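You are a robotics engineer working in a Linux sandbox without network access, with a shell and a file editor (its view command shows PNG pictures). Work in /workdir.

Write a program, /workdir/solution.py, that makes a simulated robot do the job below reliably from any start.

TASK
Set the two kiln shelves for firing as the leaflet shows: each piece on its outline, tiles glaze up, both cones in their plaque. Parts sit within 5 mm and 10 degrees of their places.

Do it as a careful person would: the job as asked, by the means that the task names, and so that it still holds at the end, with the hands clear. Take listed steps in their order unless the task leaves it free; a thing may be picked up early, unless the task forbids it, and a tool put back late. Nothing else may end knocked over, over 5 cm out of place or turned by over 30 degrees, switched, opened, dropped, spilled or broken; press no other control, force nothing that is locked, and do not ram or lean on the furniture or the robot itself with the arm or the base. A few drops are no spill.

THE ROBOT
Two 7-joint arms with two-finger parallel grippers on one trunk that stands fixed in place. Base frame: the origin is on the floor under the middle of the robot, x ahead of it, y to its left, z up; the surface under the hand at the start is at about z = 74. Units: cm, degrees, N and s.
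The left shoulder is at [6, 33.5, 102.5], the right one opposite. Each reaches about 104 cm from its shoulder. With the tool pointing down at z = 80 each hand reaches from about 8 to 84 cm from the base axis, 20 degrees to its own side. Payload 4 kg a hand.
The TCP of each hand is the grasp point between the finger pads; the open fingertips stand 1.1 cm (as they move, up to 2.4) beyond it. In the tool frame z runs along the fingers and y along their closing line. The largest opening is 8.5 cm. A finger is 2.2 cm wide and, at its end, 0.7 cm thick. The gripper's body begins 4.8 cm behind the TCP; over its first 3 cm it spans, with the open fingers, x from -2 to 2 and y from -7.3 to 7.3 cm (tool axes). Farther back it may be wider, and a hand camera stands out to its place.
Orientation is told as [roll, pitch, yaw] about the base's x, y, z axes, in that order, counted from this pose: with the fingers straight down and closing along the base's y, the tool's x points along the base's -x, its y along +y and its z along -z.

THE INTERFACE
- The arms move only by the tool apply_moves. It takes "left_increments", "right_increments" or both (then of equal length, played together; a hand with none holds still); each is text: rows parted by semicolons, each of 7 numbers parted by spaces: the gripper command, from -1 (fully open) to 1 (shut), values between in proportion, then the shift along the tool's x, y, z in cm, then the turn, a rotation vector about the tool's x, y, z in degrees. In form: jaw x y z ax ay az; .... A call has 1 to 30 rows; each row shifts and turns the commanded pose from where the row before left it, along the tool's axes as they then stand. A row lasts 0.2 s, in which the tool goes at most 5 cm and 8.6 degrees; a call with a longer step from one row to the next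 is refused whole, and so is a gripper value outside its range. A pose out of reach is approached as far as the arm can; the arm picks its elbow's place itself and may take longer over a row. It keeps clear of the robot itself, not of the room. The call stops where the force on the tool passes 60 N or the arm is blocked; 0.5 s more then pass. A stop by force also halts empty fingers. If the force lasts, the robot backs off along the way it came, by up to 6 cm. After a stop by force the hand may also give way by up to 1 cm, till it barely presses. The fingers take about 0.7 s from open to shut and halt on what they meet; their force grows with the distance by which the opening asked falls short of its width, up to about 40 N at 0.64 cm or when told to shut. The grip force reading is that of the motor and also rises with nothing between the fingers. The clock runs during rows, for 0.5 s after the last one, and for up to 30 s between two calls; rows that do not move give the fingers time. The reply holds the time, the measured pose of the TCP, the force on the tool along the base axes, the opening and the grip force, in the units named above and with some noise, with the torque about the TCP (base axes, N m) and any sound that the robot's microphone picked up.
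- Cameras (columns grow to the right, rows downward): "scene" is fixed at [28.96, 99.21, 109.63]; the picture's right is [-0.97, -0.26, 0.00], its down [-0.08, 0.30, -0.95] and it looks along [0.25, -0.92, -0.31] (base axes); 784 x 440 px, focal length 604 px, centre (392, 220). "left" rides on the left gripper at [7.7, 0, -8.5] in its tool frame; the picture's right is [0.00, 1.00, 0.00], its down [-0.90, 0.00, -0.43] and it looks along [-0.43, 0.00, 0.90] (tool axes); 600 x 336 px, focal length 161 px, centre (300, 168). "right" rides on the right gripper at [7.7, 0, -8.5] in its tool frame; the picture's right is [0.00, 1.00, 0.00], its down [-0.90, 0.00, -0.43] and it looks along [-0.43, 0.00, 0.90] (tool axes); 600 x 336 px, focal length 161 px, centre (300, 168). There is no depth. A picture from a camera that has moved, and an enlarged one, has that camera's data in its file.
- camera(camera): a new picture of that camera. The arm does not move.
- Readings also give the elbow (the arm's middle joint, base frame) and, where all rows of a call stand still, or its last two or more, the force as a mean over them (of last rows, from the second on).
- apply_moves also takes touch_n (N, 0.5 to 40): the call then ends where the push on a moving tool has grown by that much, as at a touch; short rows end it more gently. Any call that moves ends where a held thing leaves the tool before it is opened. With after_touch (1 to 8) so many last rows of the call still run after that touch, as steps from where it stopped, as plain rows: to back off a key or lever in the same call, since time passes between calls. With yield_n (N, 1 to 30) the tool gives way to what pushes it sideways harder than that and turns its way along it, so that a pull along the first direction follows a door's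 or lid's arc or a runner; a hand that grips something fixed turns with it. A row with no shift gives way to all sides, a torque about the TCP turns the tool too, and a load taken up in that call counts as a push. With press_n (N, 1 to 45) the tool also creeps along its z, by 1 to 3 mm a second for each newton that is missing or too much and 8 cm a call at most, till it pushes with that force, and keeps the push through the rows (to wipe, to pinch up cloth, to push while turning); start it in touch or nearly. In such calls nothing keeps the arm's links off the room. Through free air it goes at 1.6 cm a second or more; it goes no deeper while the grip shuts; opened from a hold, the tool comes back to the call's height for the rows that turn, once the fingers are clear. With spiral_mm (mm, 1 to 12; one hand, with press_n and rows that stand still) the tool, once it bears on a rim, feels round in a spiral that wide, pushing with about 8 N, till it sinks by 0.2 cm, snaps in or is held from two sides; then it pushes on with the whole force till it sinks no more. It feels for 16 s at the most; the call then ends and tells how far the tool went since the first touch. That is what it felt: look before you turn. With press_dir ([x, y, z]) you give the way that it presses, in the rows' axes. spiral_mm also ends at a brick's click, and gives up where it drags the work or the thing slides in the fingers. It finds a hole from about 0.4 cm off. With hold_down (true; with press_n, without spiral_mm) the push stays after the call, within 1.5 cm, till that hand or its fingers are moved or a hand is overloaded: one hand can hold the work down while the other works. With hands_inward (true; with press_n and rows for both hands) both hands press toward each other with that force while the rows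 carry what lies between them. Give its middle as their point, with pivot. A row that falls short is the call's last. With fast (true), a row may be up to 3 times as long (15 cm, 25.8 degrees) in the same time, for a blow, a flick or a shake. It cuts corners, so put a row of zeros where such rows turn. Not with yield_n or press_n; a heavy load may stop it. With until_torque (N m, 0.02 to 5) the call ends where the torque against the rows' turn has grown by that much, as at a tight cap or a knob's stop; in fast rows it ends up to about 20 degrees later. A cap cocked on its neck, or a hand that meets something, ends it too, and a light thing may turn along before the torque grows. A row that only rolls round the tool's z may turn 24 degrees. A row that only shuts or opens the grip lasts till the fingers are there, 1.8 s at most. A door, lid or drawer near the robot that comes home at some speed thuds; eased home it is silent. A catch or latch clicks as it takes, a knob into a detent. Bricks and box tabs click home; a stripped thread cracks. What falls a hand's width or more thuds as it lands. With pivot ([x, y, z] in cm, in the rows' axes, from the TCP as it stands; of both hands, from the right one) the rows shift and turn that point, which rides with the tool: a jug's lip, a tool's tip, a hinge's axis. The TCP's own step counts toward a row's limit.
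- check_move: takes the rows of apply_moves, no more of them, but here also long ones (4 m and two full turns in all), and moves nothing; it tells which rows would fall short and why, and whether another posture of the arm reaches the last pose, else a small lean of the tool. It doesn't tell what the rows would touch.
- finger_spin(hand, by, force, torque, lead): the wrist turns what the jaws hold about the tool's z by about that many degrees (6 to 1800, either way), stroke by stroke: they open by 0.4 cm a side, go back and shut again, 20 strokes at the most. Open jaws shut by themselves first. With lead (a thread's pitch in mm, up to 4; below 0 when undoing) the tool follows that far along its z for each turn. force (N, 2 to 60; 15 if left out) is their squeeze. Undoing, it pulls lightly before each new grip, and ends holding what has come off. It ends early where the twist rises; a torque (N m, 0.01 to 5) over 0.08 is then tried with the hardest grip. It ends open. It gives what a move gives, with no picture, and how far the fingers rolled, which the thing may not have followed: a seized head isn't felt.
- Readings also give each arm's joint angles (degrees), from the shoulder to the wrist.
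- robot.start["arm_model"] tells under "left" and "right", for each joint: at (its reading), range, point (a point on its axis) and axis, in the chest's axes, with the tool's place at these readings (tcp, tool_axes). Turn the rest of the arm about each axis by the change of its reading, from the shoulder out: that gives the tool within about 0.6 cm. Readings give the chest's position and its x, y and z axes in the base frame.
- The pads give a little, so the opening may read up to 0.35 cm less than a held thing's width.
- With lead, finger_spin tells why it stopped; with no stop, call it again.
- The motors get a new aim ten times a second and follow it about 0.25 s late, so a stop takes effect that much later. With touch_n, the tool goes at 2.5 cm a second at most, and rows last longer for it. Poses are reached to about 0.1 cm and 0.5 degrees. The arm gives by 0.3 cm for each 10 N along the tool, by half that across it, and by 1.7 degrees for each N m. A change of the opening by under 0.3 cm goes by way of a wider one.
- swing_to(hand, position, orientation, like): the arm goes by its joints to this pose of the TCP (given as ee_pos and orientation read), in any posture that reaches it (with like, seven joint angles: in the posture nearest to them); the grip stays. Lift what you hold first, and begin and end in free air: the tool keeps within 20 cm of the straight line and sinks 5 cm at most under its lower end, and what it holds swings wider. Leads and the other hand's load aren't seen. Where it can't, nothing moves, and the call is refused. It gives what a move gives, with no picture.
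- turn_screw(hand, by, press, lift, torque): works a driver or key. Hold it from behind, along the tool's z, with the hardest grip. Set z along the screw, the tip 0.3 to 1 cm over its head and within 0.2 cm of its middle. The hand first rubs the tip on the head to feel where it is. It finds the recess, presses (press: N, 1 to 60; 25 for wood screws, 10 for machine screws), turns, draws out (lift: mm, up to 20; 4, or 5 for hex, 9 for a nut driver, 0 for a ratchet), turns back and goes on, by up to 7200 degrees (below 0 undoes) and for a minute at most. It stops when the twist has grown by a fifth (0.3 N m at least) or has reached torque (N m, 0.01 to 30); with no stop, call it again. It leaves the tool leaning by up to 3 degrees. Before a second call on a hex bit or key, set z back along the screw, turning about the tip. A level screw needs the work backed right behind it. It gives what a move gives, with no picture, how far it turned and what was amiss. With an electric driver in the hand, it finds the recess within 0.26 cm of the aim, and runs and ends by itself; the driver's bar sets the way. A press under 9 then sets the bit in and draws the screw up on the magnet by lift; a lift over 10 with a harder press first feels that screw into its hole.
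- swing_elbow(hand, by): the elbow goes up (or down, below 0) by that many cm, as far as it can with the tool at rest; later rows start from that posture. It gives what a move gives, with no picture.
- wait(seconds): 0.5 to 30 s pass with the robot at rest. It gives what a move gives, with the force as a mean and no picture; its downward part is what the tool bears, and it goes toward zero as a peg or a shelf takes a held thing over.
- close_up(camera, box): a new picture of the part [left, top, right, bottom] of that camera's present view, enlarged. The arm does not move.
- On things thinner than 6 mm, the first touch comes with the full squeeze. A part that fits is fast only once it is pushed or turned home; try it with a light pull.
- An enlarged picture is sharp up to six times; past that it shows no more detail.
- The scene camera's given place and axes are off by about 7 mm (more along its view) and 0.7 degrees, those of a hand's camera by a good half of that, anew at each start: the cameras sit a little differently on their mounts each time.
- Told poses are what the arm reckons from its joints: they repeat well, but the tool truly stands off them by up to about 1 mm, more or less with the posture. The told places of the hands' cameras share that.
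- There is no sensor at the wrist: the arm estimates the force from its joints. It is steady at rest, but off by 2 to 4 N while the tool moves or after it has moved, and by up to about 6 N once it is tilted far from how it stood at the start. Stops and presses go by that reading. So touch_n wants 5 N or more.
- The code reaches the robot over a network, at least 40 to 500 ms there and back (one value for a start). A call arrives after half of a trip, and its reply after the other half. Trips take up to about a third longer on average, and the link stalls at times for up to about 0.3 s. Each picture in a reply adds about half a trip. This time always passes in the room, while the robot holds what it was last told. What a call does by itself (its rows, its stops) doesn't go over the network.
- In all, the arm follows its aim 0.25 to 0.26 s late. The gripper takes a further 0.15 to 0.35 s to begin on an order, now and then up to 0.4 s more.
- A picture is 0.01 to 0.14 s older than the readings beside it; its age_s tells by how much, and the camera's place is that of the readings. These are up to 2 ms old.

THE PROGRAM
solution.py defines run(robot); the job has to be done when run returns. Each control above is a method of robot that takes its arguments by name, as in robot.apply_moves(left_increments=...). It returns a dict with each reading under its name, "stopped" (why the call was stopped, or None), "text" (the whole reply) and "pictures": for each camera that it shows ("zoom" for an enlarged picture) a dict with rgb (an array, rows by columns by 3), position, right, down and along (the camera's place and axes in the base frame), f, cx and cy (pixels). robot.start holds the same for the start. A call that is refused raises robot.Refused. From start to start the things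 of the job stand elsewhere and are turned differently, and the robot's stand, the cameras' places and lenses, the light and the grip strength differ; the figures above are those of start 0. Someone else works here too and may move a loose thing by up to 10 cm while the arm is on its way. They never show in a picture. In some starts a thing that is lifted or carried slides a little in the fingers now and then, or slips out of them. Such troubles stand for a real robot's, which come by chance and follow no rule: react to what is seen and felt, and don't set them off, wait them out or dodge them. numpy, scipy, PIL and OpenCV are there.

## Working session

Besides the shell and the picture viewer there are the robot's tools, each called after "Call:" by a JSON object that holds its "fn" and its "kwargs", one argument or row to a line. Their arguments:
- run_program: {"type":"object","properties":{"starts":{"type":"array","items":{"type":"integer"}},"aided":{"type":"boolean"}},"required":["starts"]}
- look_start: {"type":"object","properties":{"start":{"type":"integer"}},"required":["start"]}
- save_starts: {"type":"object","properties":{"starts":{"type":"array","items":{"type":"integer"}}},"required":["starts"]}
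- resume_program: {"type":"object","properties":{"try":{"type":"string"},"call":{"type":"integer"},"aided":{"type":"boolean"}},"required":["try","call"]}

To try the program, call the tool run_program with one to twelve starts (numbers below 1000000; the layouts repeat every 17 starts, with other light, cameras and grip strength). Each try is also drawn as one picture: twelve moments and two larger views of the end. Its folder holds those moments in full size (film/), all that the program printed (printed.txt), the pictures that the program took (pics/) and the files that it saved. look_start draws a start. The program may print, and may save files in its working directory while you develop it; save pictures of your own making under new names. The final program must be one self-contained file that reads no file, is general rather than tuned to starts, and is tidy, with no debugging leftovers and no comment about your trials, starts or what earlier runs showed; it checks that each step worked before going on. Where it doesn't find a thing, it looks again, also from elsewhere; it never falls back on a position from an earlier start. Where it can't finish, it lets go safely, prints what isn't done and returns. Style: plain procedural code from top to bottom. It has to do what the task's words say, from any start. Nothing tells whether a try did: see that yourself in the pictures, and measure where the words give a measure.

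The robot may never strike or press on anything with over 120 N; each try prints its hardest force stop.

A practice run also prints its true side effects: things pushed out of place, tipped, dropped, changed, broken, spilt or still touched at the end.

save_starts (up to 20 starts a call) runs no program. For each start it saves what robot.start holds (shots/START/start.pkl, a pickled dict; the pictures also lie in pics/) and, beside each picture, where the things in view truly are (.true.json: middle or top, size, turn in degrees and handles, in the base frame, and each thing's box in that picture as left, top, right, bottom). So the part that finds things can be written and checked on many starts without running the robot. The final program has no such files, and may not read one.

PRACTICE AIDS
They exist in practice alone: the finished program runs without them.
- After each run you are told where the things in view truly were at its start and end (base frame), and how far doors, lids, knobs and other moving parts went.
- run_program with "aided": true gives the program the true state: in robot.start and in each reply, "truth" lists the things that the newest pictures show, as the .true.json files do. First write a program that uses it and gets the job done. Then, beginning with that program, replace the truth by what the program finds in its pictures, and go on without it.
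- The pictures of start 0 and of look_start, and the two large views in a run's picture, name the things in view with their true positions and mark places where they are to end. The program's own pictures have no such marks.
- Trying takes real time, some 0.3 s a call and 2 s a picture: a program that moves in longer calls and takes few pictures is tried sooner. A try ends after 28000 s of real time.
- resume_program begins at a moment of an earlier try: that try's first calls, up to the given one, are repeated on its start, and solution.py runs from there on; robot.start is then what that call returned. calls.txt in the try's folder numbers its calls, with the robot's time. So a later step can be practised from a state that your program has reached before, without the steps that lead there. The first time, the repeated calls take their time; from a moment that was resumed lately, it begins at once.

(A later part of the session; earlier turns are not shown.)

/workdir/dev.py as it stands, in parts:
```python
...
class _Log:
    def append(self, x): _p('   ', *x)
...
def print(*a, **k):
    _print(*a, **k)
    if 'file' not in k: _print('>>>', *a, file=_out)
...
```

Call:
{"fn": "run_program", "kwargs": {
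  "starts": [87,88,89,90,91,92,93,94,95,96,97,98]
}}

```text
start 87: the program ran to its end; ended at 776 s after 468 calls; force stops 0; side effects: none; picture: runs/054_start87/film.png
truly, at the start (base frame, cm): bottom shelf middle [51.4, -5.8, 75.1], turned 2.0 degrees; upper shelf middle [51.0, 33.6, 78.2], turned -83.0 degrees; small hexagon middle [51.7, -27.2, 74.5], turned 0.0 degrees; small hexagon middle [61.2, -44.5, 74.5], turned -150.0 degrees; small hexagon middle [41.6, -25.5, 74.5], turned -4.0 degrees; small hexagon middle [49.1, -38.9, 74.5], turned -39.0 degrees; small hexagon middle [85.3, -37.4, 74.5], turned 17.0 degrees; small hexagon middle [63.1, -28.4, 74.5], turned -97.0 degrees; small hexagon middle [86.4, -15.4, 74.5], turned -98.0 degrees; small hexagon middle [76.5, -25.6, 74.5], turned -87.0 degrees; shelf prop middle [71.8, 2.3, 76.5], turned -114.0 degrees; shelf prop middle [61.8, 11.8, 76.5], turned 133.0 degrees; shelf prop middle [71.5, -13.8, 76.5], turned 158.0 degrees; shelf prop middle [42.8, 12.5, 76.5], turned 125.0 degrees; small oblong middle [67.0, 22.7, 74.5], turned 126.0 degrees; short liner middle [76.3, 28.6, 74.5], turned -89.0 degrees
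truly, at the end (base frame, cm): bottom shelf middle [51.4, -5.8, 75.1], turned 2.0 degrees; upper shelf middle [51.4, -6.0, 82.0], turned 3.0 degrees; small hexagon middle [57.0, 1.1, 76.7], turned -58.0 degrees; small hexagon middle [45.6, -6.1, 76.7], turned -58.0 degrees; small hexagon middle [45.9, -12.7, 76.7], turned -58.0 degrees; small hexagon middle [51.6, -9.2, 76.7], turned -58.0 degrees; small hexagon middle [45.5, 0.6, 76.7], turned 62.0 degrees; small hexagon middle [57.4, -12.3, 76.7], turned -178.0 degrees; shelf prop middle [39.8, -11.8, 78.7], turned -178.0 degrees; small oblong middle [42.9, -2.7, 83.3], turned -177.0 degrees; short liner middle [59.4, -1.4, 83.3], turned -178.0 degrees; witness cone middle [51.5, -8.6, 86.4], turned 2.0 degrees; small oblong middle [59.8, -9.2, 83.3], turned 2.0 degrees; short liner middle [43.4, -10.5, 83.3], turned 2.0 degrees; witness cone middle [51.2, -3.0, 86.4], turned 2.0 degrees; cone plaque middle [51.4, -5.8, 83.4], turned -178.0 degrees
The hexagon slipped out of the fingers; looking for it.
The hexagon slipped out of the fingers; looking for it.
The liner slipped out of the fingers; looking for it.
Both shelves are set.

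start 88: the program ran to its end; ended at 708 s after 444 calls; force stops 0; side effects: none; picture: runs/054_start88/film.png
truly, at the start (base frame, cm): bottom shelf middle [43.2, -9.3, 75.1], turned 52.0 degrees; upper shelf middle [52.8, 20.9, 78.2], turned -89.0 degrees; small hexagon middle [56.2, -39.3, 74.5], turned -58.0 degrees; small hexagon middle [71.8, -55.9, 74.5], turned -97.0 degrees; small hexagon middle [91.9, -30.8, 74.5], turned -89.0 degrees; small hexagon middle [49.9, -48.2, 74.5], turned -156.0 degrees; small hexagon middle [42.6, -35.5, 74.5], turned -113.0 degrees; small hexagon middle [66.4, -43.4, 74.5], turned 25.0 degrees; small hexagon middle [72.0, -33.6, 74.5], turned -47.0 degrees; small hexagon middle [87.1, -41.6, 74.5], turned 32.0 degrees; shelf prop middle [67.1, 3.1, 76.5], turned 19.0 degrees; shelf prop middle [65.3, -15.0, 76.5], turned -31.0 degrees; shelf prop middle [65.4, 21.9, 76.5], turned -83.0 degrees; shelf prop middle [65.0, -8.1, 76.5], turned -106.0 degrees; small oblong middle [31.9, 17.0, 74.5], turned 129.0 degrees; short liner middle [70.3, 13.8, 74.5], turned 61.0 degrees
truly, at the end (base frame, cm): bottom shelf middle [43.2, -9.3, 75.1], turned 52.0 degrees; upper shelf middle [43.2, -9.2, 82.0], turned -128.0 degrees; small hexagon middle [45.9, -11.4, 76.7], turned -69.0 degrees; small hexagon middle [51.9, -8.9, 76.7], turned -68.0 degrees; small hexagon middle [44.8, -18.0, 76.7], turned 171.0 degrees; small hexagon middle [39.6, -13.8, 76.7], turned -68.0 degrees; small hexagon middle [41.6, -0.6, 76.7], turned 172.0 degrees; small hexagon middle [34.4, -9.6, 76.7], turned -8.0 degrees; shelf prop middle [40.2, -22.1, 78.7], turned -38.0 degrees; shelf prop middle [31.4, -15.1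, 78.7], turned -128.0 degrees; small oblong middle [51.2, -4.9, 83.3], turned 52.0 degrees; short liner middle [44.9, -0.1, 83.3], turned -128.0 degrees; witness cone middle [45.2, -11.2, 86.4], turned -128.0 degrees; small oblong middle [35.2, -13.5, 83.3], turned 52.0 degrees; short liner middle [41.1, -18.4, 83.3], turned 51.0 degrees; witness cone middle [40.8, -7.7, 86.4], turned -128.0 degrees
The hexagon slipped out of the fingers; looking for it.
Both shelves are set.

start 89: the program ran to its end; ended at 1002 s after 552 calls; force stops 0; side effects: none; picture: runs/054_start89/film.png
truly, at the start (base frame, cm): bottom shelf middle [45.9, -15.1, 75.1], turned 127.0 degrees; upper shelf middle [62.6, 16.9, 78.2], turned -89.0 degrees; small hexagon middle [55.7, -42.3, 74.5], turned -113.0 degrees; small hexagon middle [62.1, -51.6, 74.5], turned 59.0 degrees; small hexagon middle [75.1, -47.7, 74.5], turned 34.0 degrees; small hexagon middle [44.4, -41.0, 74.5], turned 114.0 degrees; small hexagon middle [48.8, -53.7, 74.5], turned -8.0 degrees; small hexagon middle [97.1, -27.5, 74.5], turned -139.0 degrees; small hexagon middle [78.8, -31.1, 74.5], turned -4.0 degrees; small hexagon middle [74.3, -57.7, 74.5], turned -155.0 degrees; shelf prop middle [68.7, -30.2, 76.5], turned -145.0 degrees; shelf prop middle [79.4, -20.0, 76.5], turned -42.0 degrees; shelf prop middle [76.0, -1.8, 76.5], turned -159.0 degrees; shelf prop middle [67.1, -22.2, 76.5], turned 174.0 degrees; small oblong middle [68.8, -2.4, 74.5], turned -99.0 degrees; short liner middle [74.3, 13.7, 74.5], turned -67.0 degrees
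truly, at the end (base frame, cm): bottom shelf middle [45.9, -15.1, 75.1], turned 127.0 degrees; upper shelf middle [46.0, -15.2, 82.0], turned -53.0 degrees; small hexagon middle [37.2, -14.4, 76.7], turned 67.0 degrees; small hexagon middle [43.3, -17.2, 76.7], turned 127.0 degrees; small hexagon middle [54.8, -15.9, 76.7], turned 66.0 degrees; small hexagon middle [48.0, -6.5, 76.7], turned 67.0 degrees; small hexagon middle [44.1, -23.8, 76.7], turned -54.0 degrees; shelf prop middle [57.5, -21.4, 78.7], turned -144.0 degrees; shelf prop middle [48.5, -27.9, 78.7], turned 127.0 degrees; shelf prop middle [34.5, -9.0, 78.7], turned -143.0 degrees; small oblong middle [48.1, -24.0, 83.3], turned 127.0 degrees; short liner middle [37.6, -11.0, 83.3], turned -53.0 degrees; witness cone middle [48.2, -13.5, 86.4], turned -53.0 degrees; small oblong middle [44.0, -6.4, 83.3], turned -53.0 degrees; short liner middle [54.3, -19.3, 83.3], turned -54.0 degrees; witness cone middle [43.7, -16.9, 86.4], turned -52.0 degrees
The liner slipped out of the fingers; looking for it.
The oblong slipped out of the fingers; looking for it.
Both shelves are set.

start 90: the program ran to its end; ended at 633 s after 425 calls; force stops 0; side effects: none; picture: runs/054_start90/film.png
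truly, at the start (base frame, cm): bottom shelf middle [58.3, -20.0, 75.1], turned -90.0 degrees; upper shelf middle [55.5, 12.2, 78.2], turned -90.0 degrees; small hexagon middle [37.4, -26.0, 74.5], turned 104.0 degrees; small hexagon middle [50.0, -51.5, 74.5], turned -137.0 degrees; small hexagon middle [28.9, -47.4, 74.5], turned -103.0 degrees; small hexagon middle [78.0, -33.7, 74.5], turned -95.0 degrees; small hexagon middle [67.4, -61.5, 74.5], turned -172.0 degrees; small hexagon middle [41.0, -41.4, 74.5], turned -173.0 degrees; small hexagon middle [66.8, -41.4, 74.5], turned -164.0 degrees; small hexagon middle [92.5, -35.8, 74.5], turned 156.0 degrees; shelf prop middle [76.3, -12.8, 76.5], turned -108.0 degrees; shelf prop middle [54.9, -42.4, 76.5], turned -5.0 degrees; shelf prop middle [36.0, -4.8, 76.5], turned -141.0 degrees; shelf prop middle [66.7, -0.8, 76.5], turned 69.0 degrees; small oblong middle [72.0, 12.5, 74.5], turned -24.0 degrees; short liner middle [73.5, 26.1, 74.5], turned -87.0 degrees
truly, at the end (base frame, cm): bottom shelf middle [58.3, -20.0, 75.1], turned -90.0 degrees; upper shelf middle [58.2, -20.1, 82.0], turned -90.0 degrees; small hexagon middle [51.5, -25.7, 76.7], turned -30.0 degrees; small hexagon middle [51.6, -14.1, 76.7], turned -151.0 degrees; small hexagon middle [65.0, -14.2, 76.7], turned -91.0 degrees; small hexagon middle [64.9, -25.6, 76.7], turned 149.0 degrees; shelf prop middle [64.0, -31.7, 78.7], turned -91.0 degrees; shelf prop middle [52.8, -8.1, 78.7], turned -1.0 degrees; shelf prop middle [52.7, -31.8, 78.7], turned 179.0 degrees; shelf prop middle [64.0, -8.1, 78.7], turned 90.0 degrees; small oblong middle [61.8, -11.9, 83.3], turned -90.0 degrees; short liner middle [62.5, -28.4, 83.3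], turned -90.0 degrees; witness cone middle [55.5, -20.1, 86.4], turned -90.0 degrees; small oblong middle [54.7, -28.5, 83.3], turned -89.0 degrees; short liner middle [54.0, -11.8, 83.3], turned -90.0 degrees; witness cone middle [61.0, -20.0, 86.4], turned -91.0 degrees
The prop was not where the fingers closed; looking again.
Both shelves are set.

start 91: the program ran to its end; ended at 787 s after 396 calls; force stops 0; side effects: none; picture: runs/054_start91/film.png
truly, at the start (base frame, cm): bottom shelf middle [58.3, -20.0, 75.1], turned -90.0 degrees; upper shelf middle [56.0, 19.8, 78.2], turned -87.0 degrees; small hexagon middle [39.0, -26.3, 74.5], turned -37.0 degrees; small hexagon middle [64.9, -41.0, 74.5], turned -105.0 degrees; small hexagon middle [39.6, -36.7, 74.5], turned 49.0 degrees; small hexagon middle [53.9, -55.1, 74.5], turned -46.0 degrees; small hexagon middle [39.0, -47.2, 74.5], turned -124.0 degrees; small hexagon middle [79.8, -46.0, 74.5], turned 93.0 degrees; small hexagon middle [88.4, -33.8, 74.5], turned -172.0 degrees; small hexagon middle [74.7, -27.1, 74.5], turned 55.0 degrees; shelf prop middle [70.0, -51.4, 76.5], turned -179.0 degrees; shelf prop middle [74.4, -5.6, 76.5], turned 64.0 degrees; shelf prop middle [54.0, 1.3, 76.5], turned 175.0 degrees; shelf prop middle [71.8, 0.4, 76.5], turned -91.0 degrees; small oblong middle [72.0, 21.1, 74.5], turned 8.0 degrees; short liner middle [74.2, 8.7, 74.5], turned -80.0 degrees
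truly, at the end (base frame, cm): bottom shelf middle [58.3, -20.0, 75.1], turned -90.0 degrees; upper shelf middle [58.3, -20.1, 82.0], turned -90.0 degrees; small hexagon middle [51.6, -14.1, 76.7], turned -150.0 degrees; small hexagon middle [51.7, -25.8, 76.7], turned 150.0 degrees; small hexagon middle [65.1, -25.8, 76.7], turned 150.0 degrees; small hexagon middle [65.0, -14.1, 76.7], turned 91.0 degrees; shelf prop middle [64.0, -31.8, 78.7], turned 0.0 degrees; shelf prop middle [52.7, -31.8, 78.7], turned -90.0 degrees; small oblong middle [54.7, -28.3, 83.3], turned -90.0 degrees; short liner middle [54.0, -11.7, 83.3], turned -89.0 degrees; witness cone middle [55.2, -19.8, 86.4], turned 89.0 degrees; small oblong middle [61.9, -11.8, 83.3], turned 90.0 degrees; short liner middle [62.4, -28.3, 83.3], turned 90.0 degrees; witness cone middle [60.9, -19.8, 86.4], turned 90.0 degrees; cone plaque middle [58.0, -19.8, 83.4], turned -91.0 degrees; insulator bead middle [50.8, -85.0, 75.0], turned -93.0 degrees
Both shelves are set.

start 92: the program ran to its end; ended at 589 s after 376 calls; force stops 0; side effects: none; picture: runs/054_start92/film.png
truly, at the start (base frame, cm): bottom shelf middle [46.4, -23.7, 75.1], turned -8.0 degrees; upper shelf middle [57.4, 10.9, 78.2], turned -87.0 degrees; small hexagon middle [41.9, -46.4, 74.5], turned 129.0 degrees; small hexagon middle [54.7, -42.0, 74.5], turned -27.0 degrees; small hexagon middle [86.2, -43.9, 74.5], turned -51.0 degrees; small hexagon middle [66.2, -54.3, 74.5], turned 45.0 degrees; small hexagon middle [50.6, -66.5, 74.5], turned -22.0 degrees; small hexagon middle [83.6, -54.9, 74.5], turned 160.0 degrees; small hexagon middle [75.1, -42.4, 74.5], turned 163.0 degrees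; small hexagon middle [56.3, -56.5, 74.5], turned 80.0 degrees; shelf prop middle [66.5, -23.2, 76.5], turned -147.0 degrees; shelf prop middle [74.8, -10.3, 76.5], turned 168.0 degrees; shelf prop middle [66.2, -40.9, 76.5], turned -56.0 degrees; shelf prop middle [45.0, -5.6, 76.5], turned -55.0 degrees; small oblong middle [61.0, -2.5, 74.5], turned -6.0 degrees; short liner middle [84.8, 20.9, 74.5], turned 34.0 degrees
truly, at the end (base frame, cm): bottom shelf middle [46.4, -23.7, 75.1], turned -8.0 degrees; upper shelf middle [46.6, -23.6, 82.0], turned -8.0 degrees; small hexagon middle [46.9, -20.4, 76.7], turned 172.0 degrees; small hexagon middle [46.0, -27.0, 76.7], turned -8.0 degrees; small hexagon middle [53.1, -17.8, 76.7], turned -8.0 degrees; small hexagon middle [52.2, -24.4, 76.7], turned 52.0 degrees; small hexagon middle [39.8, -29.4, 76.7], turned 52.0 degrees; small hexagon middle [51.2, -30.9, 76.7], turned 113.0 degrees; small hexagon middle [41.7, -16.2, 76.7], turned -67.0 degrees; small hexagon middle [40.7, -22.8, 76.7], turned 113.0 degrees; shelf prop middle [35.6, -16.4, 78.7], turned 172.0 degrees; shelf prop middle [58.9, -19.6, 78.7], turned 173.0 degrees; shelf prop middle [57.4, -30.7, 78.7], turned -97.0 degrees; shelf prop middle [34.0, -27.5, 78.7], turned -98.0 degrees; small oblong middle [54.2, -28.3, 83.3], turned -8.0 degrees; short liner middle [55.5, -20.7, 83.3], turned -8.0 degrees
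Both shelves are set.

start 93: the program ran to its end; ended at 731 s after 445 calls; force stops 0; side effects: none; picture: runs/054_start93/film.png
truly, at the start (base frame, cm): bottom shelf middle [60.0, -15.3, 75.1], turned -90.0 degrees; upper shelf middle [56.6, 17.2, 78.2], turned -96.0 degrees; small hexagon middle [81.2, -45.8, 74.5], turned -44.0 degrees; small hexagon middle [39.9, -16.0, 74.5], turned 63.0 degrees; small hexagon middle [55.8, -54.3, 74.5], turned -111.0 degrees; small hexagon middle [38.4, -25.0, 74.5], turned 107.0 degrees; small hexagon middle [53.6, -44.7, 74.5], turned 65.0 degrees; small hexagon middle [33.8, -40.3, 74.5], turned 137.0 degrees; small hexagon middle [79.8, -34.3, 74.5], turned -40.0 degrees; small hexagon middle [75.3, -24.0, 74.5], turned -93.0 degrees; shelf prop middle [74.9, -15.1, 76.5], turned -59.0 degrees; shelf prop middle [84.4, -26.6, 76.5], turned 160.0 degrees; shelf prop middle [69.1, 29.2, 76.5], turned -57.0 degrees; shelf prop middle [70.8, 7.8, 76.5], turned -74.0 degrees; small oblong middle [66.8, 16.5, 74.5], turned -82.0 degrees; short liner middle [89.6, 30.0, 74.5], turned -85.0 degrees
truly, at the end (base frame, cm): bottom shelf middle [60.0, -15.3, 75.1], turned -90.0 degrees; upper shelf middle [60.1, -15.4, 82.0], turned -89.0 degrees; small hexagon middle [56.7, -15.4, 76.7], turned 91.0 degrees; small hexagon middle [60.1, -21.2, 76.7], turned 30.0 degrees; small hexagon middle [53.5, -21.2, 76.7], turned 151.0 degrees; small hexagon middle [53.3, -9.5, 76.7], turned -150.0 degrees; shelf prop middle [54.4, -3.6, 78.7], turned -89.0 degrees; shelf prop middle [54.6, -27.2, 78.7], turned -90.0 degrees; small oblong middle [63.6, -7.0, 83.3], turned -90.0 degrees; short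 liner middle [64.4, -23.7, 83.3], turned -90.0 degrees; witness cone middle [57.2, -15.5, 86.4], turned -89.0 degrees; small oblong middle [56.7, -23.7, 83.3], turned 90.0 degrees; short liner middle [55.7, -7.0, 83.3], turned -89.0 degrees; witness cone middle [62.8, -15.3, 86.4], turned -89.0 degrees; cone plaque middle [60.0, -15.4, 83.4], turned -89.0 degrees; insulator bead middle [50.8, -80.0, 75.0], turned -93.0 degrees
The hexagon was not where the fingers closed; looking again.
Both shelves are set.

start 94: the program ran to its end; ended at 731 s after 382 calls; force stops 0; side effects: none; picture: runs/054_start94/film.png
truly, at the start (base frame, cm): bottom shelf middle [56.7, -8.7, 75.1], turned -89.0 degrees; upper shelf middle [53.8, 25.8, 78.2], turned -97.0 degrees; small hexagon middle [54.3, -29.3, 74.5], turned -42.0 degrees; small hexagon middle [44.7, -33.0, 74.5], turned -1.0 degrees; small hexagon middle [65.1, -29.8, 74.5], turned -146.0 degrees; small hexagon middle [37.0, -15.7, 74.5], turned 173.0 degrees; small hexagon middle [53.3, -43.5, 74.5], turned 101.0 degrees; small hexagon middle [64.4, -48.3, 74.5], turned -73.0 degrees; small hexagon middle [90.5, -24.1, 74.5], turned -32.0 degrees; small hexagon middle [75.0, -26.5, 74.5], turned -132.0 degrees; shelf prop middle [74.0, -38.8, 76.5], turned -174.0 degrees; shelf prop middle [71.5, -0.9, 76.5], turned 142.0 degrees; shelf prop middle [75.4, 5.4, 76.5], turned 94.0 degrees; shelf prop middle [68.5, 14.3, 76.5], turned 35.0 degrees; small oblong middle [36.3, 24.4, 74.5], turned -9.0 degrees; short liner middle [71.5, 25.8, 74.5], turned 71.0 degrees
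truly, at the end (base frame, cm): bottom shelf middle [56.7, -8.7, 75.1], turned -89.0 degrees; upper shelf middle [56.7, -8.7, 82.0], turned -89.0 degrees; small hexagon middle [56.8, -14.4, 76.7], turned 91.0 degrees; small hexagon middle [50.0, -3.0, 76.7], turned 91.0 degrees; small hexagon middle [50.2, -14.5, 76.7], turned -89.0 degrees; shelf prop middle [51.4, -20.6, 78.7], turned -179.0 degrees; shelf prop middle [62.1, 3.1, 78.7], turned -179.0 degrees; shelf prop middle [62.5, -20.5, 78.7], turned 91.0 degrees; small oblong middle [60.1, -0.3, 83.3], turned 92.0 degrees; short liner middle [52.3, -0.6, 83.3], turned -89.0 degrees; witness cone middle [59.7, -8.8, 86.4], turned 91.0 degrees; small oblong middle [53.3, -17.2, 83.3], turned -89.0 degrees; short liner middle [61.2, -17.0, 83.3], turned 91.0 degrees; witness cone middle [54.1, -8.9, 86.4], turned 91.0 degrees; cone plaque middle [56.9, -8.8, 83.4], turned -89.0 degrees; insulator bead middle [50.8, -75.0, 75.0], turned -93.0 degrees
Both shelves are set.

start 95: the program ran to its end; ended at 769 s after 367 calls; force stops 0; side effects: none; picture: runs/054_start95/film.png
truly, at the start (base frame, cm): bottom shelf middle [48.0, -12.4, 75.1], turned 172.0 degrees; upper shelf middle [60.0, 28.9, 78.2], turned -91.0 degrees; small hexagon middle [75.2, -30.4, 74.5], turned 87.0 degrees; small hexagon middle [39.2, -43.1, 74.5], turned -122.0 degrees; small hexagon middle [58.9, -37.3, 74.5], turned -70.0 degrees; small hexagon middle [40.0, -32.6, 74.5], turned 126.0 degrees; small hexagon middle [83.3, -39.0, 74.5], turned 70.0 degrees; small hexagon middle [63.6, -50.5, 74.5], turned -128.0 degrees; small hexagon middle [48.1, -41.5, 74.5], turned -95.0 degrees; small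 hexagon middle [72.3, -7.3, 74.5], turned -102.0 degrees; shelf prop middle [81.9, -21.3, 76.5], turned -77.0 degrees; shelf prop middle [68.3, -22.2, 76.5], turned -39.0 degrees; shelf prop middle [49.0, 10.8, 76.5], turned 8.0 degrees; shelf prop middle [75.6, 29.9, 76.5], turned -90.0 degrees; small oblong middle [68.8, 12.8, 74.5], turned -113.0 degrees; short liner middle [76.3, 20.5, 74.5], turned -87.0 degrees
truly, at the end (base frame, cm): bottom shelf middle [48.0, -12.4, 75.1], turned 172.0 degrees; upper shelf middle [48.3, -12.5, 82.0], turned -7.0 degrees; small hexagon middle [52.8, -19.8, 76.7], turned -8.0 degrees; small hexagon middle [41.4, -18.3, 76.7], turned -68.0 degrees; small hexagon middle [47.7, -15.7, 76.7], turned -8.0 degrees; small hexagon middle [42.4, -11.7, 76.7], turned 112.0 degrees; small hexagon middle [54.7, -6.6, 76.7], turned 112.0 degrees; small hexagon middle [53.9, -13.3, 76.7], turned -127.0 degrees; small hexagon middle [43.2, -5.0, 76.7], turned -7.0 degrees; shelf prop middle [59.0, -19.6, 78.7], turned -7.0 degrees; shelf prop middle [35.6, -16.4, 78.7], turned -7.0 degrees; small oblong middle [40.4, -7.8, 83.3], turned 173.0 degrees; short liner middle [57.0, -9.3, 83.3], turned -7.0 degrees; witness cone middle [47.6, -15.1, 86.4], turned -7.0 degrees; small oblong middle [56.0, -17.1, 83.3], turned 172.0 degrees; short liner middle [39.5, -15.6, 83.3], turned 172.0 degrees
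Both shelves are set.

start 96: the program ran to its end; ended at 745 s after 391 calls; force stops 0; side effects: none; picture: runs/054_start96/film.png
truly, at the start (base frame, cm): bottom shelf middle [58.3, -15.0, 75.1], turned -90.0 degrees; upper shelf middle [55.6, 23.8, 78.2], turned -89.0 degrees; small hexagon middle [68.1, -52.1, 74.5], turned -2.0 degrees; small hexagon middle [53.6, -37.5, 74.5], turned -18.0 degrees; small hexagon middle [82.0, -30.7, 74.5], turned -4.0 degrees; small hexagon middle [46.5, -50.7, 74.5], turned 41.0 degrees; small hexagon middle [41.0, -35.7, 74.5], turned -114.0 degrees; small hexagon middle [56.0, -56.4, 74.5], turned -128.0 degrees; small hexagon middle [68.0, -42.5, 74.5], turned -65.0 degrees; small hexagon middle [91.6, -34.9, 74.5], turned 10.0 degrees; shelf prop middle [43.6, -2.0, 76.5], turned -1.0 degrees; shelf prop middle [75.5, -21.2, 76.5], turned 148.0 degrees; shelf prop middle [78.0, 24.7, 76.5], turned 165.0 degrees; shelf prop middle [53.4, 3.7, 76.5], turned 154.0 degrees; small oblong middle [67.5, 17.3, 74.5], turned 165.0 degrees; short liner middle [69.6, 7.0, 74.5], turned 16.0 degrees
truly, at the end (base frame, cm): bottom shelf middle [58.3, -15.0, 75.1], turned -90.0 degrees; upper shelf middle [58.4, -15.1, 82.0], turned -90.0 degrees; small hexagon middle [51.7, -9.3, 76.7], turned -30.0 degrees; small hexagon middle [51.7, -20.9, 76.7], turned 30.0 degrees; small hexagon middle [58.3, -20.9, 76.7], turned 150.0 degrees; small hexagon middle [65.0, -9.3, 76.7], turned -90.0 degrees; small hexagon middle [65.1, -20.8, 76.7], turned -30.0 degrees; shelf prop middle [52.8, -26.8, 78.7], turned 180.0 degrees; shelf prop middle [64.0, -26.9, 78.7], turned 90.0 degrees; small oblong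 middle [54.7, -23.3, 83.3], turned 90.0 degrees; short liner middle [54.1, -6.8, 83.3], turned -90.0 degrees; witness cone middle [55.4, -15.1, 86.4], turned -90.0 degrees; small oblong middle [62.1, -6.9, 83.3], turned -90.0 degrees; short liner middle [62.5, -23.4, 83.3], turned -90.0 degrees; witness cone middle [61.0, -15.1, 86.4], turned -90.0 degrees; cone plaque middle [58.2, -15.1, 83.4], turned -90.0 degrees
Both shelves are set.

start 97: the program ran to its end; ended at 766 s after 481 calls; force stops 0; side effects: none; picture: runs/054_start97/film.png
truly, at the start (base frame, cm): bottom shelf middle [50.6, -25.4, 75.1], turned 30.0 degrees; upper shelf middle [51.1, 12.6, 78.2], turned -90.0 degrees; small hexagon middle [60.8, -52.9, 74.5], turned 47.0 degrees; small hexagon middle [87.9, -42.5, 74.5], turned 163.0 degrees; small hexagon middle [74.6, -53.2, 74.5], turned -129.0 degrees; small hexagon middle [45.4, -58.5, 74.5], turned -179.0 degrees; small hexagon middle [57.1, -64.8, 74.5], turned 16.0 degrees; small hexagon middle [43.2, -48.9, 74.5], turned -9.0 degrees; small hexagon middle [69.1, -64.5, 74.5], turned -1.0 degrees; small hexagon middle [76.2, -41.0, 74.5], turned 0.0 degrees; shelf prop middle [89.8, -31.4, 76.5], turned -85.0 degrees; shelf prop middle [62.1, 18.7, 76.5], turned 145.0 degrees; shelf prop middle [72.4, -12.5, 76.5], turned 6.0 degrees; shelf prop middle [63.6, -1.1, 76.5], turned 13.0 degrees; small oblong middle [85.1, 26.5, 74.5], turned 70.0 degrees; short liner middle [70.2, 6.9, 74.5], turned -38.0 degrees
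truly, at the end (base frame, cm): bottom shelf middle [50.6, -25.4, 75.1], turned 30.0 degrees; upper shelf middle [50.7, -25.5, 82.0], turned -151.0 degrees; small hexagon middle [52.2, -28.4, 76.7], turned 29.0 degrees; small hexagon middle [48.9, -34.0, 76.7], turned 89.0 degrees; small hexagon middle [58.9, -28.4, 76.7], turned -151.0 degrees; small hexagon middle [55.7, -22.6, 76.7], turned -91.0 degrees; small hexagon middle [45.6, -28.3, 76.7], turned 89.0 degrees; small hexagon middle [42.3, -22.4, 76.7], turned -30.0 degrees; small hexagon middle [52.3, -16.7, 76.7], turned 90.0 degrees; shelf prop middle [43.2, -36.1, 78.7], turned -151.0 degrees; shelf prop middle [37.7, -26.3, 78.7], turned -151.0 degrees; shelf prop middle [63.6, -24.5, 78.7], turned 29.0 degrees; small oblong middle [41.8, -26.5, 83.3], turned -150.0 degrees; short liner middle [55.8, -17.7, 83.3], turned 30.0 degrees; witness cone middle [49.4, -23.1, 86.4], turned 29.0 degrees; small oblong middle [59.7, -24.7, 83.3], turned -151.0 degrees
The oblong slipped out of the fingers; looking for it.
Both shelves are set.

start 98: the program ran to its end; ended at 697 s after 405 calls; force stops 0; side effects: none; picture: runs/054_start98/film.png
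truly, at the start (base frame, cm): bottom shelf middle [58.3, -5.0, 75.1], turned -90.0 degrees; upper shelf middle [55.2, 31.9, 78.2], turned -88.0 degrees; small hexagon middle [35.8, -7.9, 74.5], turned 44.0 degrees; small hexagon middle [61.3, -24.3, 74.5], turned 0.0 degrees; small hexagon middle [75.7, -37.6, 74.5], turned -39.0 degrees; small hexagon middle [45.4, -31.8, 74.5], turned 150.0 degrees; small hexagon middle [69.7, -26.2, 74.5], turned -114.0 degrees; small hexagon middle [84.6, -21.0, 74.5], turned 89.0 degrees; small hexagon middle [51.2, -44.2, 74.5], turned -37.0 degrees; small hexagon middle [75.5, -17.2, 74.5], turned -80.0 degrees; shelf prop middle [76.8, -4.1, 76.5], turned 106.0 degrees; shelf prop middle [75.9, 3.3, 76.5], turned -85.0 degrees; shelf prop middle [74.9, 41.6, 76.5], turned 142.0 degrees; shelf prop middle [56.8, 14.4, 76.5], turned 102.0 degrees; small oblong middle [40.4, 22.6, 74.5], turned -110.0 degrees; short liner middle [87.5, 38.8, 74.5], turned 124.0 degrees
truly, at the end (base frame, cm): bottom shelf middle [58.3, -5.0, 75.1], turned -90.0 degrees; upper shelf middle [58.3, -5.0, 82.0], turned -90.0 degrees; small hexagon middle [51.6, -10.8, 76.7], turned -30.0 degrees; small hexagon middle [65.0, -10.7, 76.7], turned 30.0 degrees; small hexagon middle [51.6, 0.8, 76.7], turned -30.0 degrees; small hexagon middle [65.0, 0.7, 76.7], turned -90.0 degrees; shelf prop middle [52.8, -16.8, 78.7], turned 90.0 degrees; shelf prop middle [52.8, 6.8, 78.7], turned 180.0 degrees; small oblong middle [54.7, -13.4, 83.3], turned -90.0 degrees; short liner middle [62.5, -13.3, 83.3], turned 90.0 degrees; witness cone middle [61.3, -5.0, 86.4], turned -90.0 degrees; small oblong middle [62.0, 3.2, 83.3], turned -90.0 degrees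; short liner middle [54.2, 3.4, 83.3], turned 90.0 degrees; witness cone middle [55.7, -5.0, 86.4], turned -90.0 degrees; cone plaque middle [58.5, -5.0, 83.4], turned 90.0 degrees; insulator bead middle [50.8, -70.0, 75.0], turned -93.0 degrees
The hexagon was not where the fingers closed; looking again.
Both shelves are set.
```

```bash
cd /workdir && cat > r054.txt <<'E'
87: B 51.4 -5.8 75.1 2; U 51.4 -6.0 82.0 3; h 57.0 1.1 76.7 -58; h 45.6 -6.1 76.7 -58; h 45.9 -12.7 76.7 -58; h 51.6 -9.2 76.7 -58; h 45.5 0.6 76.7 62; h 57.4 -12.3 76.7 -178; p 39.8 -11.8 78.7 -178; o 42.9 -2.7 83.3 -177; l 59.4 -1.4 83.3 -178; c 51.5 -8.6 86.4 2; o 59.8 -9.2 83.3 2; l 43.4 -10.5 83.3 2; c 51.2 -3.0 86.4 2; q 51.4 -5.8 83.4 -178
88: B 43.2 -9.3 75.1 52; U 43.2 -9.2 82.0 -128; h 45.9 -11.4 76.7 -69; h 51.9 -8.9 76.7 -68; h 44.8 -18.0 76.7 171; h 39.6 -13.8 76.7 -68; h 41.6 -0.6 76.7 172; h 34.4 -9.6 76.7 -8; p 40.2 -22.1 78.7 -38; p 31.4 -15.1 78.7 -128; o 51.2 -4.9 83.3 52; l 44.9 -0.1 83.3 -128; c 45.2 -11.2 86.4 -128; o 35.2 -13.5 83.3 52; l 41.1 -18.4 83.3 51; c 40.8 -7.7 86.4 -128
89: B 45.9 -15.1 75.1 127; U 46.0 -15.2 82.0 -53; h 37.2 -14.4 76.7 67; h 43.3 -17.2 76.7 127; h 54.8 -15.9 76.7 66; h 48.0 -6.5 76.7 67; h 44.1 -23.8 76.7 -54; p 57.5 -21.4 78.7 -144; p 48.5 -27.9 78.7 127; p 34.5 -9.0 78.7 -143; o 48.1 -24.0 83.3 127; l 37.6 -11.0 83.3 -53; c 48.2 -13.5 86.4 -53; o 44.0 -6.4 83.3 -53; l 54.3 -19.3 83.3 -54; c 43.7 -16.9 86.4 -52
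90: B 58.3 -20.0 75.1 -90; U 58.2 -20.1 82.0 -90; h 51.5 -25.7 76.7 -30; h 51.6 -14.1 76.7 -151; h 65.0 -14.2 76.7 -91; h 64.9 -25.6 76.7 149; p 64.0 -31.7 78.7 -91; p 52.8 -8.1 78.7 -1; p 52.7 -31.8 78.7 179; p 64.0 -8.1 78.7 90; o 61.8 -11.9 83.3 -90; l 62.5 -28.4 83.3 -90; c 55.5 -20.1 86.4 -90; o 54.7 -28.5 83.3 -89; l 54.0 -11.8 83.3 -90; c 61.0 -20.0 86.4 -91
91: B 58.3 -20.0 75.1 -90; U 58.3 -20.1 82.0 -90; h 51.6 -14.1 76.7 -150; h 51.7 -25.8 76.7 150; h 65.1 -25.8 76.7 150; h 65.0 -14.1 76.7 91; p 64.0 -31.8 78.7 0; p 52.7 -31.8 78.7 -90; o 54.7 -28.3 83.3 -90; l 54.0 -11.7 83.3 -89; c 55.2 -19.8 86.4 89; o 61.9 -11.8 83.3 90; l 62.4 -28.3 83.3 90; c 60.9 -19.8 86.4 90; q 58.0 -19.8 83.4 -91
92: B 46.4 -23.7 75.1 -8; U 46.6 -23.6 82.0 -8; h 46.9 -20.4 76.7 172; h 46.0 -27.0 76.7 -8; h 53.1 -17.8 76.7 -8; h 52.2 -24.4 76.7 52; h 39.8 -29.4 76.7 52; h 51.2 -30.9 76.7 113; h 41.7 -16.2 76.7 -67; h 40.7 -22.8 76.7 113; p 35.6 -16.4 78.7 172; p 58.9 -19.6 78.7 173; p 57.4 -30.7 78.7 -97; p 34.0 -27.5 78.7 -98; o 54.2 -28.3 83.3 -8; l 55.5 -20.7 83.3 -8
93: B 60.0 -15.3 75.1 -90; U 60.1 -15.4 82.0 -89; h 56.7 -15.4 76.7 91; h 60.1 -21.2 76.7 30; h 53.5 -21.2 76.7 151; h 53.3 -9.5 76.7 -150; p 54.4 -3.6 78.7 -89; p 54.6 -27.2 78.7 -90; o 63.6 -7.0 83.3 -90; l 64.4 -23.7 83.3 -90; c 57.2 -15.5 86.4 -89; o 56.7 -23.7 83.3 90; l 55.7 -7.0 83.3 -89; c 62.8 -15.3 86.4 -89; q 60.0 -15.4 83.4 -89
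94: B 56.7 -8.7 75.1 -89; U 56.7 -8.7 82.0 -89; h 56.8 -14.4 76.7 91; h 50.0 -3.0 76.7 91; h 50.2 -14.5 76.7 -89; p 51.4 -20.6 78.7 -179; p 62.1 3.1 78.7 -179; p 62.5 -20.5 78.7 91; o 60.1 -0.3 83.3 92; l 52.3 -0.6 83.3 -89; c 59.7 -8.8 86.4 91; o 53.3 -17.2 83.3 -89; l 61.2 -17.0 83.3 91; c 54.1 -8.9 86.4 91; q 56.9 -8.8 83.4 -89
95: B 48.0 -12.4 75.1 172; U 48.3 -12.5 82.0 -7; h 52.8 -19.8 76.7 -8; h 41.4 -18.3 76.7 -68; h 47.7 -15.7 76.7 -8; h 42.4 -11.7 76.7 112; h 54.7 -6.6 76.7 112; h 53.9 -13.3 76.7 -127; h 43.2 -5.0 76.7 -7; p 59.0 -19.6 78.7 -7; p 35.6 -16.4 78.7 -7; o 40.4 -7.8 83.3 173; l 57.0 -9.3 83.3 -7; c 47.6 -15.1 86.4 -7; o 56.0 -17.1 83.3 172; l 39.5 -15.6 83.3 172
96: B 58.3 -15.0 75.1 -90; U 58.4 -15.1 82.0 -90; h 51.7 -9.3 76.7 -30; h 51.7 -20.9 76.7 30; h 58.3 -20.9 76.7 150; h 65.0 -9.3 76.7 -90; h 65.1 -20.8 76.7 -30; p 52.8 -26.8 78.7 180; p 64.0 -26.9 78.7 90; o 54.7 -23.3 83.3 90; l 54.1 -6.8 83.3 -90; c 55.4 -15.1 86.4 -90; o 62.1 -6.9 83.3 -90; l 62.5 -23.4 83.3 -90; c 61.0 -15.1 86.4 -90; q 58.2 -15.1 83.4 -90
97: B 50.6 -25.4 75.1 30; U 50.7 -25.5 82.0 -151; h 52.2 -28.4 76.7 29; h 48.9 -34.0 76.7 89; h 58.9 -28.4 76.7 -151; h 55.7 -22.6 76.7 -91; h 45.6 -28.3 76.7 89; h 42.3 -22.4 76.7 -30; h 52.3 -16.7 76.7 90; p 43.2 -36.1 78.7 -151; p 37.7 -26.3 78.7 -151; p 63.6 -24.5 78.7 29; o 41.8 -26.5 83.3 -150; l 55.8 -17.7 83.3 30; c 49.4 -23.1 86.4 29; o 59.7 -24.7 83.3 -151
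98: B 58.3 -5.0 75.1 -90; U 58.3 -5.0 82.0 -90; h 51.6 -10.8 76.7 -30; h 65.0 -10.7 76.7 30; h 51.6 0.8 76.7 -30; h 65.0 0.7 76.7 -90; p 52.8 -16.8 78.7 90; p 52.8 6.8 78.7 180; o 54.7 -13.4 83.3 -90; l 62.5 -13.3 83.3 90; c 61.3 -5.0 86.4 -90; o 62.0 3.2 83.3 -90; l 54.2 3.4 83.3 90; c 55.7 -5.0 86.4 -90; q 58.5 -5.0 83.4 90
E
python3 chk.py r054.txt; ls runs/054_start87/film | tail -5; python3 -c "
from PIL import Image
print(Image.open('runs/054_start87/film.png').size)"
```

```text
87 U=0.20 h=0.14 p=0.03 o=0.15 l=0.13 c=0.21 q=0.20 | angle 1.0 | vs bottom 0.26 | cones [2.0, 2.0]
88 U=0.10 h=0.15 p=0.18 o=0.07 l=0.32 c=0.34 | angle 1.0 | vs bottom 0.31 | cones [-128.0, -128.0]
89 U=0.14 h=0.25 p=0.27 o=0.12 l=0.13 c=0.07 | angle 1.0 | vs bottom 0.27 | cones [-53.0, -52.0]
90 U=0.14 h=0.20 p=0.17 o=0.15 l=0.11 c=0.10 | angle 1.0 | vs bottom 0.22 | cones [-90.0, -91.0]
91 U=0.10 h=0.12 p=0.12 o=0.08 l=0.16 c=0.42 q=0.42 | angle 1.0 | vs bottom 0.36 | cones [89.0, 90.0]
92 U=0.22 h=0.22 p=0.22 o=0.10 l=0.15 | angle 1.0 | vs bottom 0.32 | cones []
93 U=0.14 h=0.22 p=0.23 o=0.08 l=0.21 c=0.11 q=0.10 | angle 1.0 | vs bottom 0.32 | cones [-89.0, -89.0]
94 U=0.00 h=0.13 p=0.13 o=0.17 l=0.19 c=0.25 q=0.22 | angle 1.0 | vs bottom 0.25 | cones [91.0, 91.0]
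95 U=0.32 h=0.19 p=0.13 o=0.18 l=0.09 c=0.40 | angle 1.0 | vs bottom 0.35 | cones [-7.0]
96 U=0.14 h=0.14 p=0.17 o=0.13 l=0.11 c=0.20 q=0.20 | angle 0 | vs bottom 0.27 | cones [-90.0, -90.0]
97 U=0.14 h=0.13 p=0.17 o=0.15 l=0.16 c=0.08 | angle 1.0 | vs bottom 0.36 | cones [29.0]
98 U=0.00 h=0.09 p=0.09 o=0.13 l=0.15 c=0.20 q=0.20 | angle 0 | vs bottom 0.20 | cones [-90.0, -90.0]
07_335s.png
08_422s.png
09_530s.png
10_733s.png
11_776s.png
(1280, 1000)
```

View /workdir/runs/054_start92/film.png

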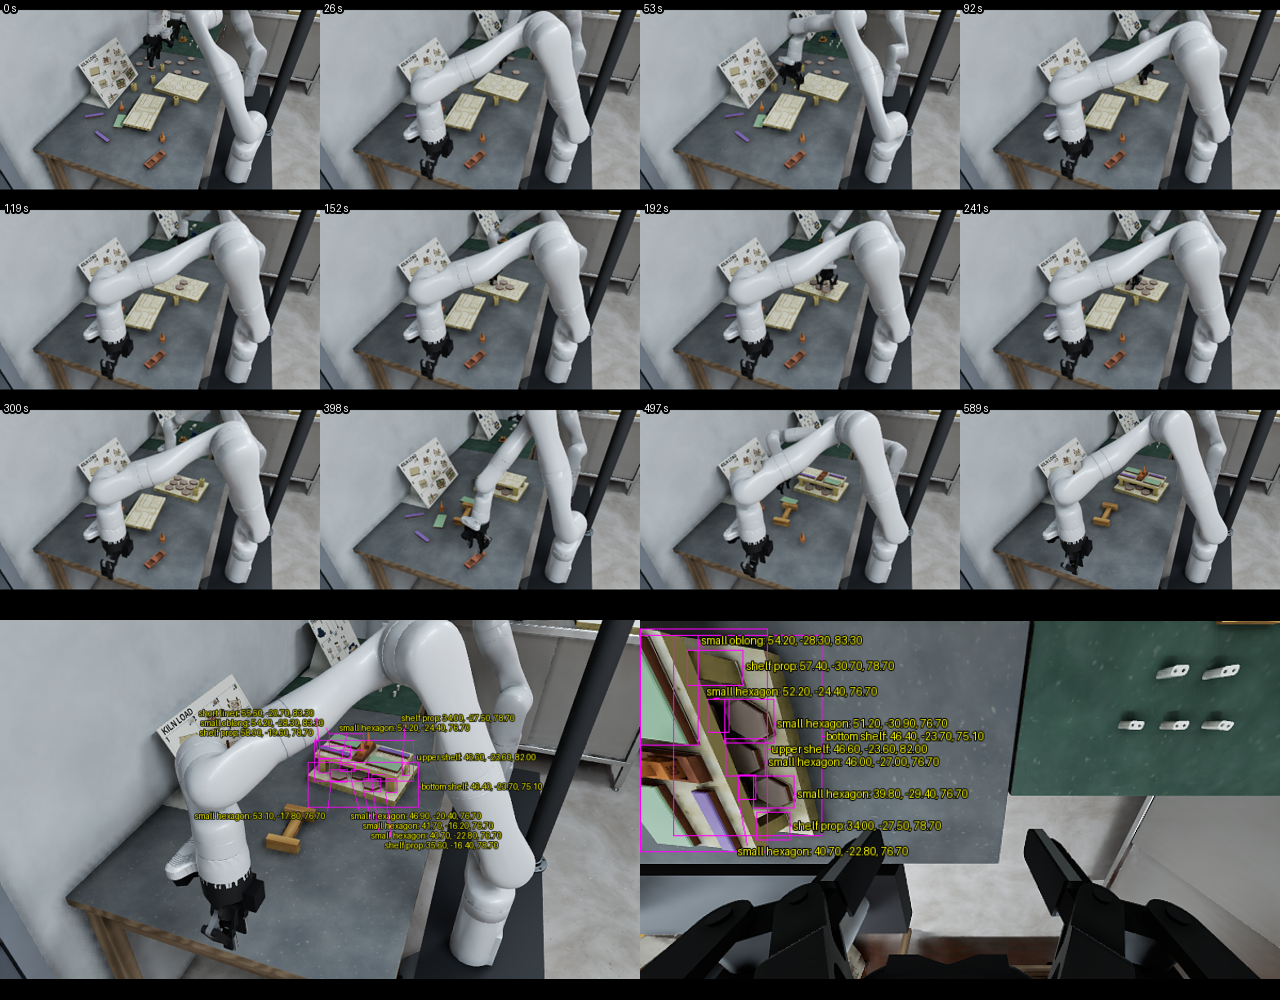

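```bash
cd /workdir && head -5 runs/054_start92/calls.txt | cut -c1-150; python3 - <<'E'
import glob,re,numpy as np
from PIL import Image,ImageDraw
num=lambda q:int(re.findall(r'\d+',q.split('/')[-1])[0])
ims=[]
for s in range(87,99):
    fs=sorted(glob.glob(f'runs/054_start{s}/pics/*.png'),key=num)
    z=[f for f in fs if 'zoom' in f]
    print(s,len(fs),[f.split('/')[-1] for f in fs[-4:]])
    im=Image.open(z[-1] if z else fs[-1]).convert('RGB').resize((600,336));ImageDraw.Draw(im).text((5,5),str(s),fill=(255,0,0));ims.append(np.array(im))
Image.fromarray(np.vstack([np.hstack(ims[i:i+3]) for i in range(0,12,3)])).save('my/end054.png')
E
```

```text
1 1.7 s swing_elbow
2 8.7 s apply_moves
3 14.3 s apply_moves
4 14.3 s camera
5 15.9 s apply_moves
87 193 ['511_right.png', '512_zoom.png', '514_right.png', '515_zoom.png']
88 186 ['485_left.png', '486_zoom.png', '489_right.png', '490_zoom.png']
89 228 ['599_right.png', '600_zoom.png', '602_right.png', '603_zoom.png']
90 181 ['466_right.png', '467_zoom.png', '469_right.png', '470_zoom.png']
91 166 ['440_right.png', '441_zoom.png', '443_right.png', '444_zoom.png']
92 155 ['415_right.png', '416_zoom.png', '419_right.png', '420_zoom.png']
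93 183 ['488_right.png', '489_zoom.png', '491_right.png', '492_zoom.png']
94 158 ['424_right.png', '425_zoom.png', '428_right.png', '429_zoom.png']
95 151 ['410_right.png', '411_zoom.png', '413_right.png', '414_zoom.png']
96 162 ['435_right.png', '436_zoom.png', '438_right.png', '439_zoom.png']
97 195 ['525_right.png', '526_zoom.png', '528_right.png', '529_zoom.png']
98 168 ['447_right.png', '448_zoom.png', '450_right.png', '451_zoom.png']
```

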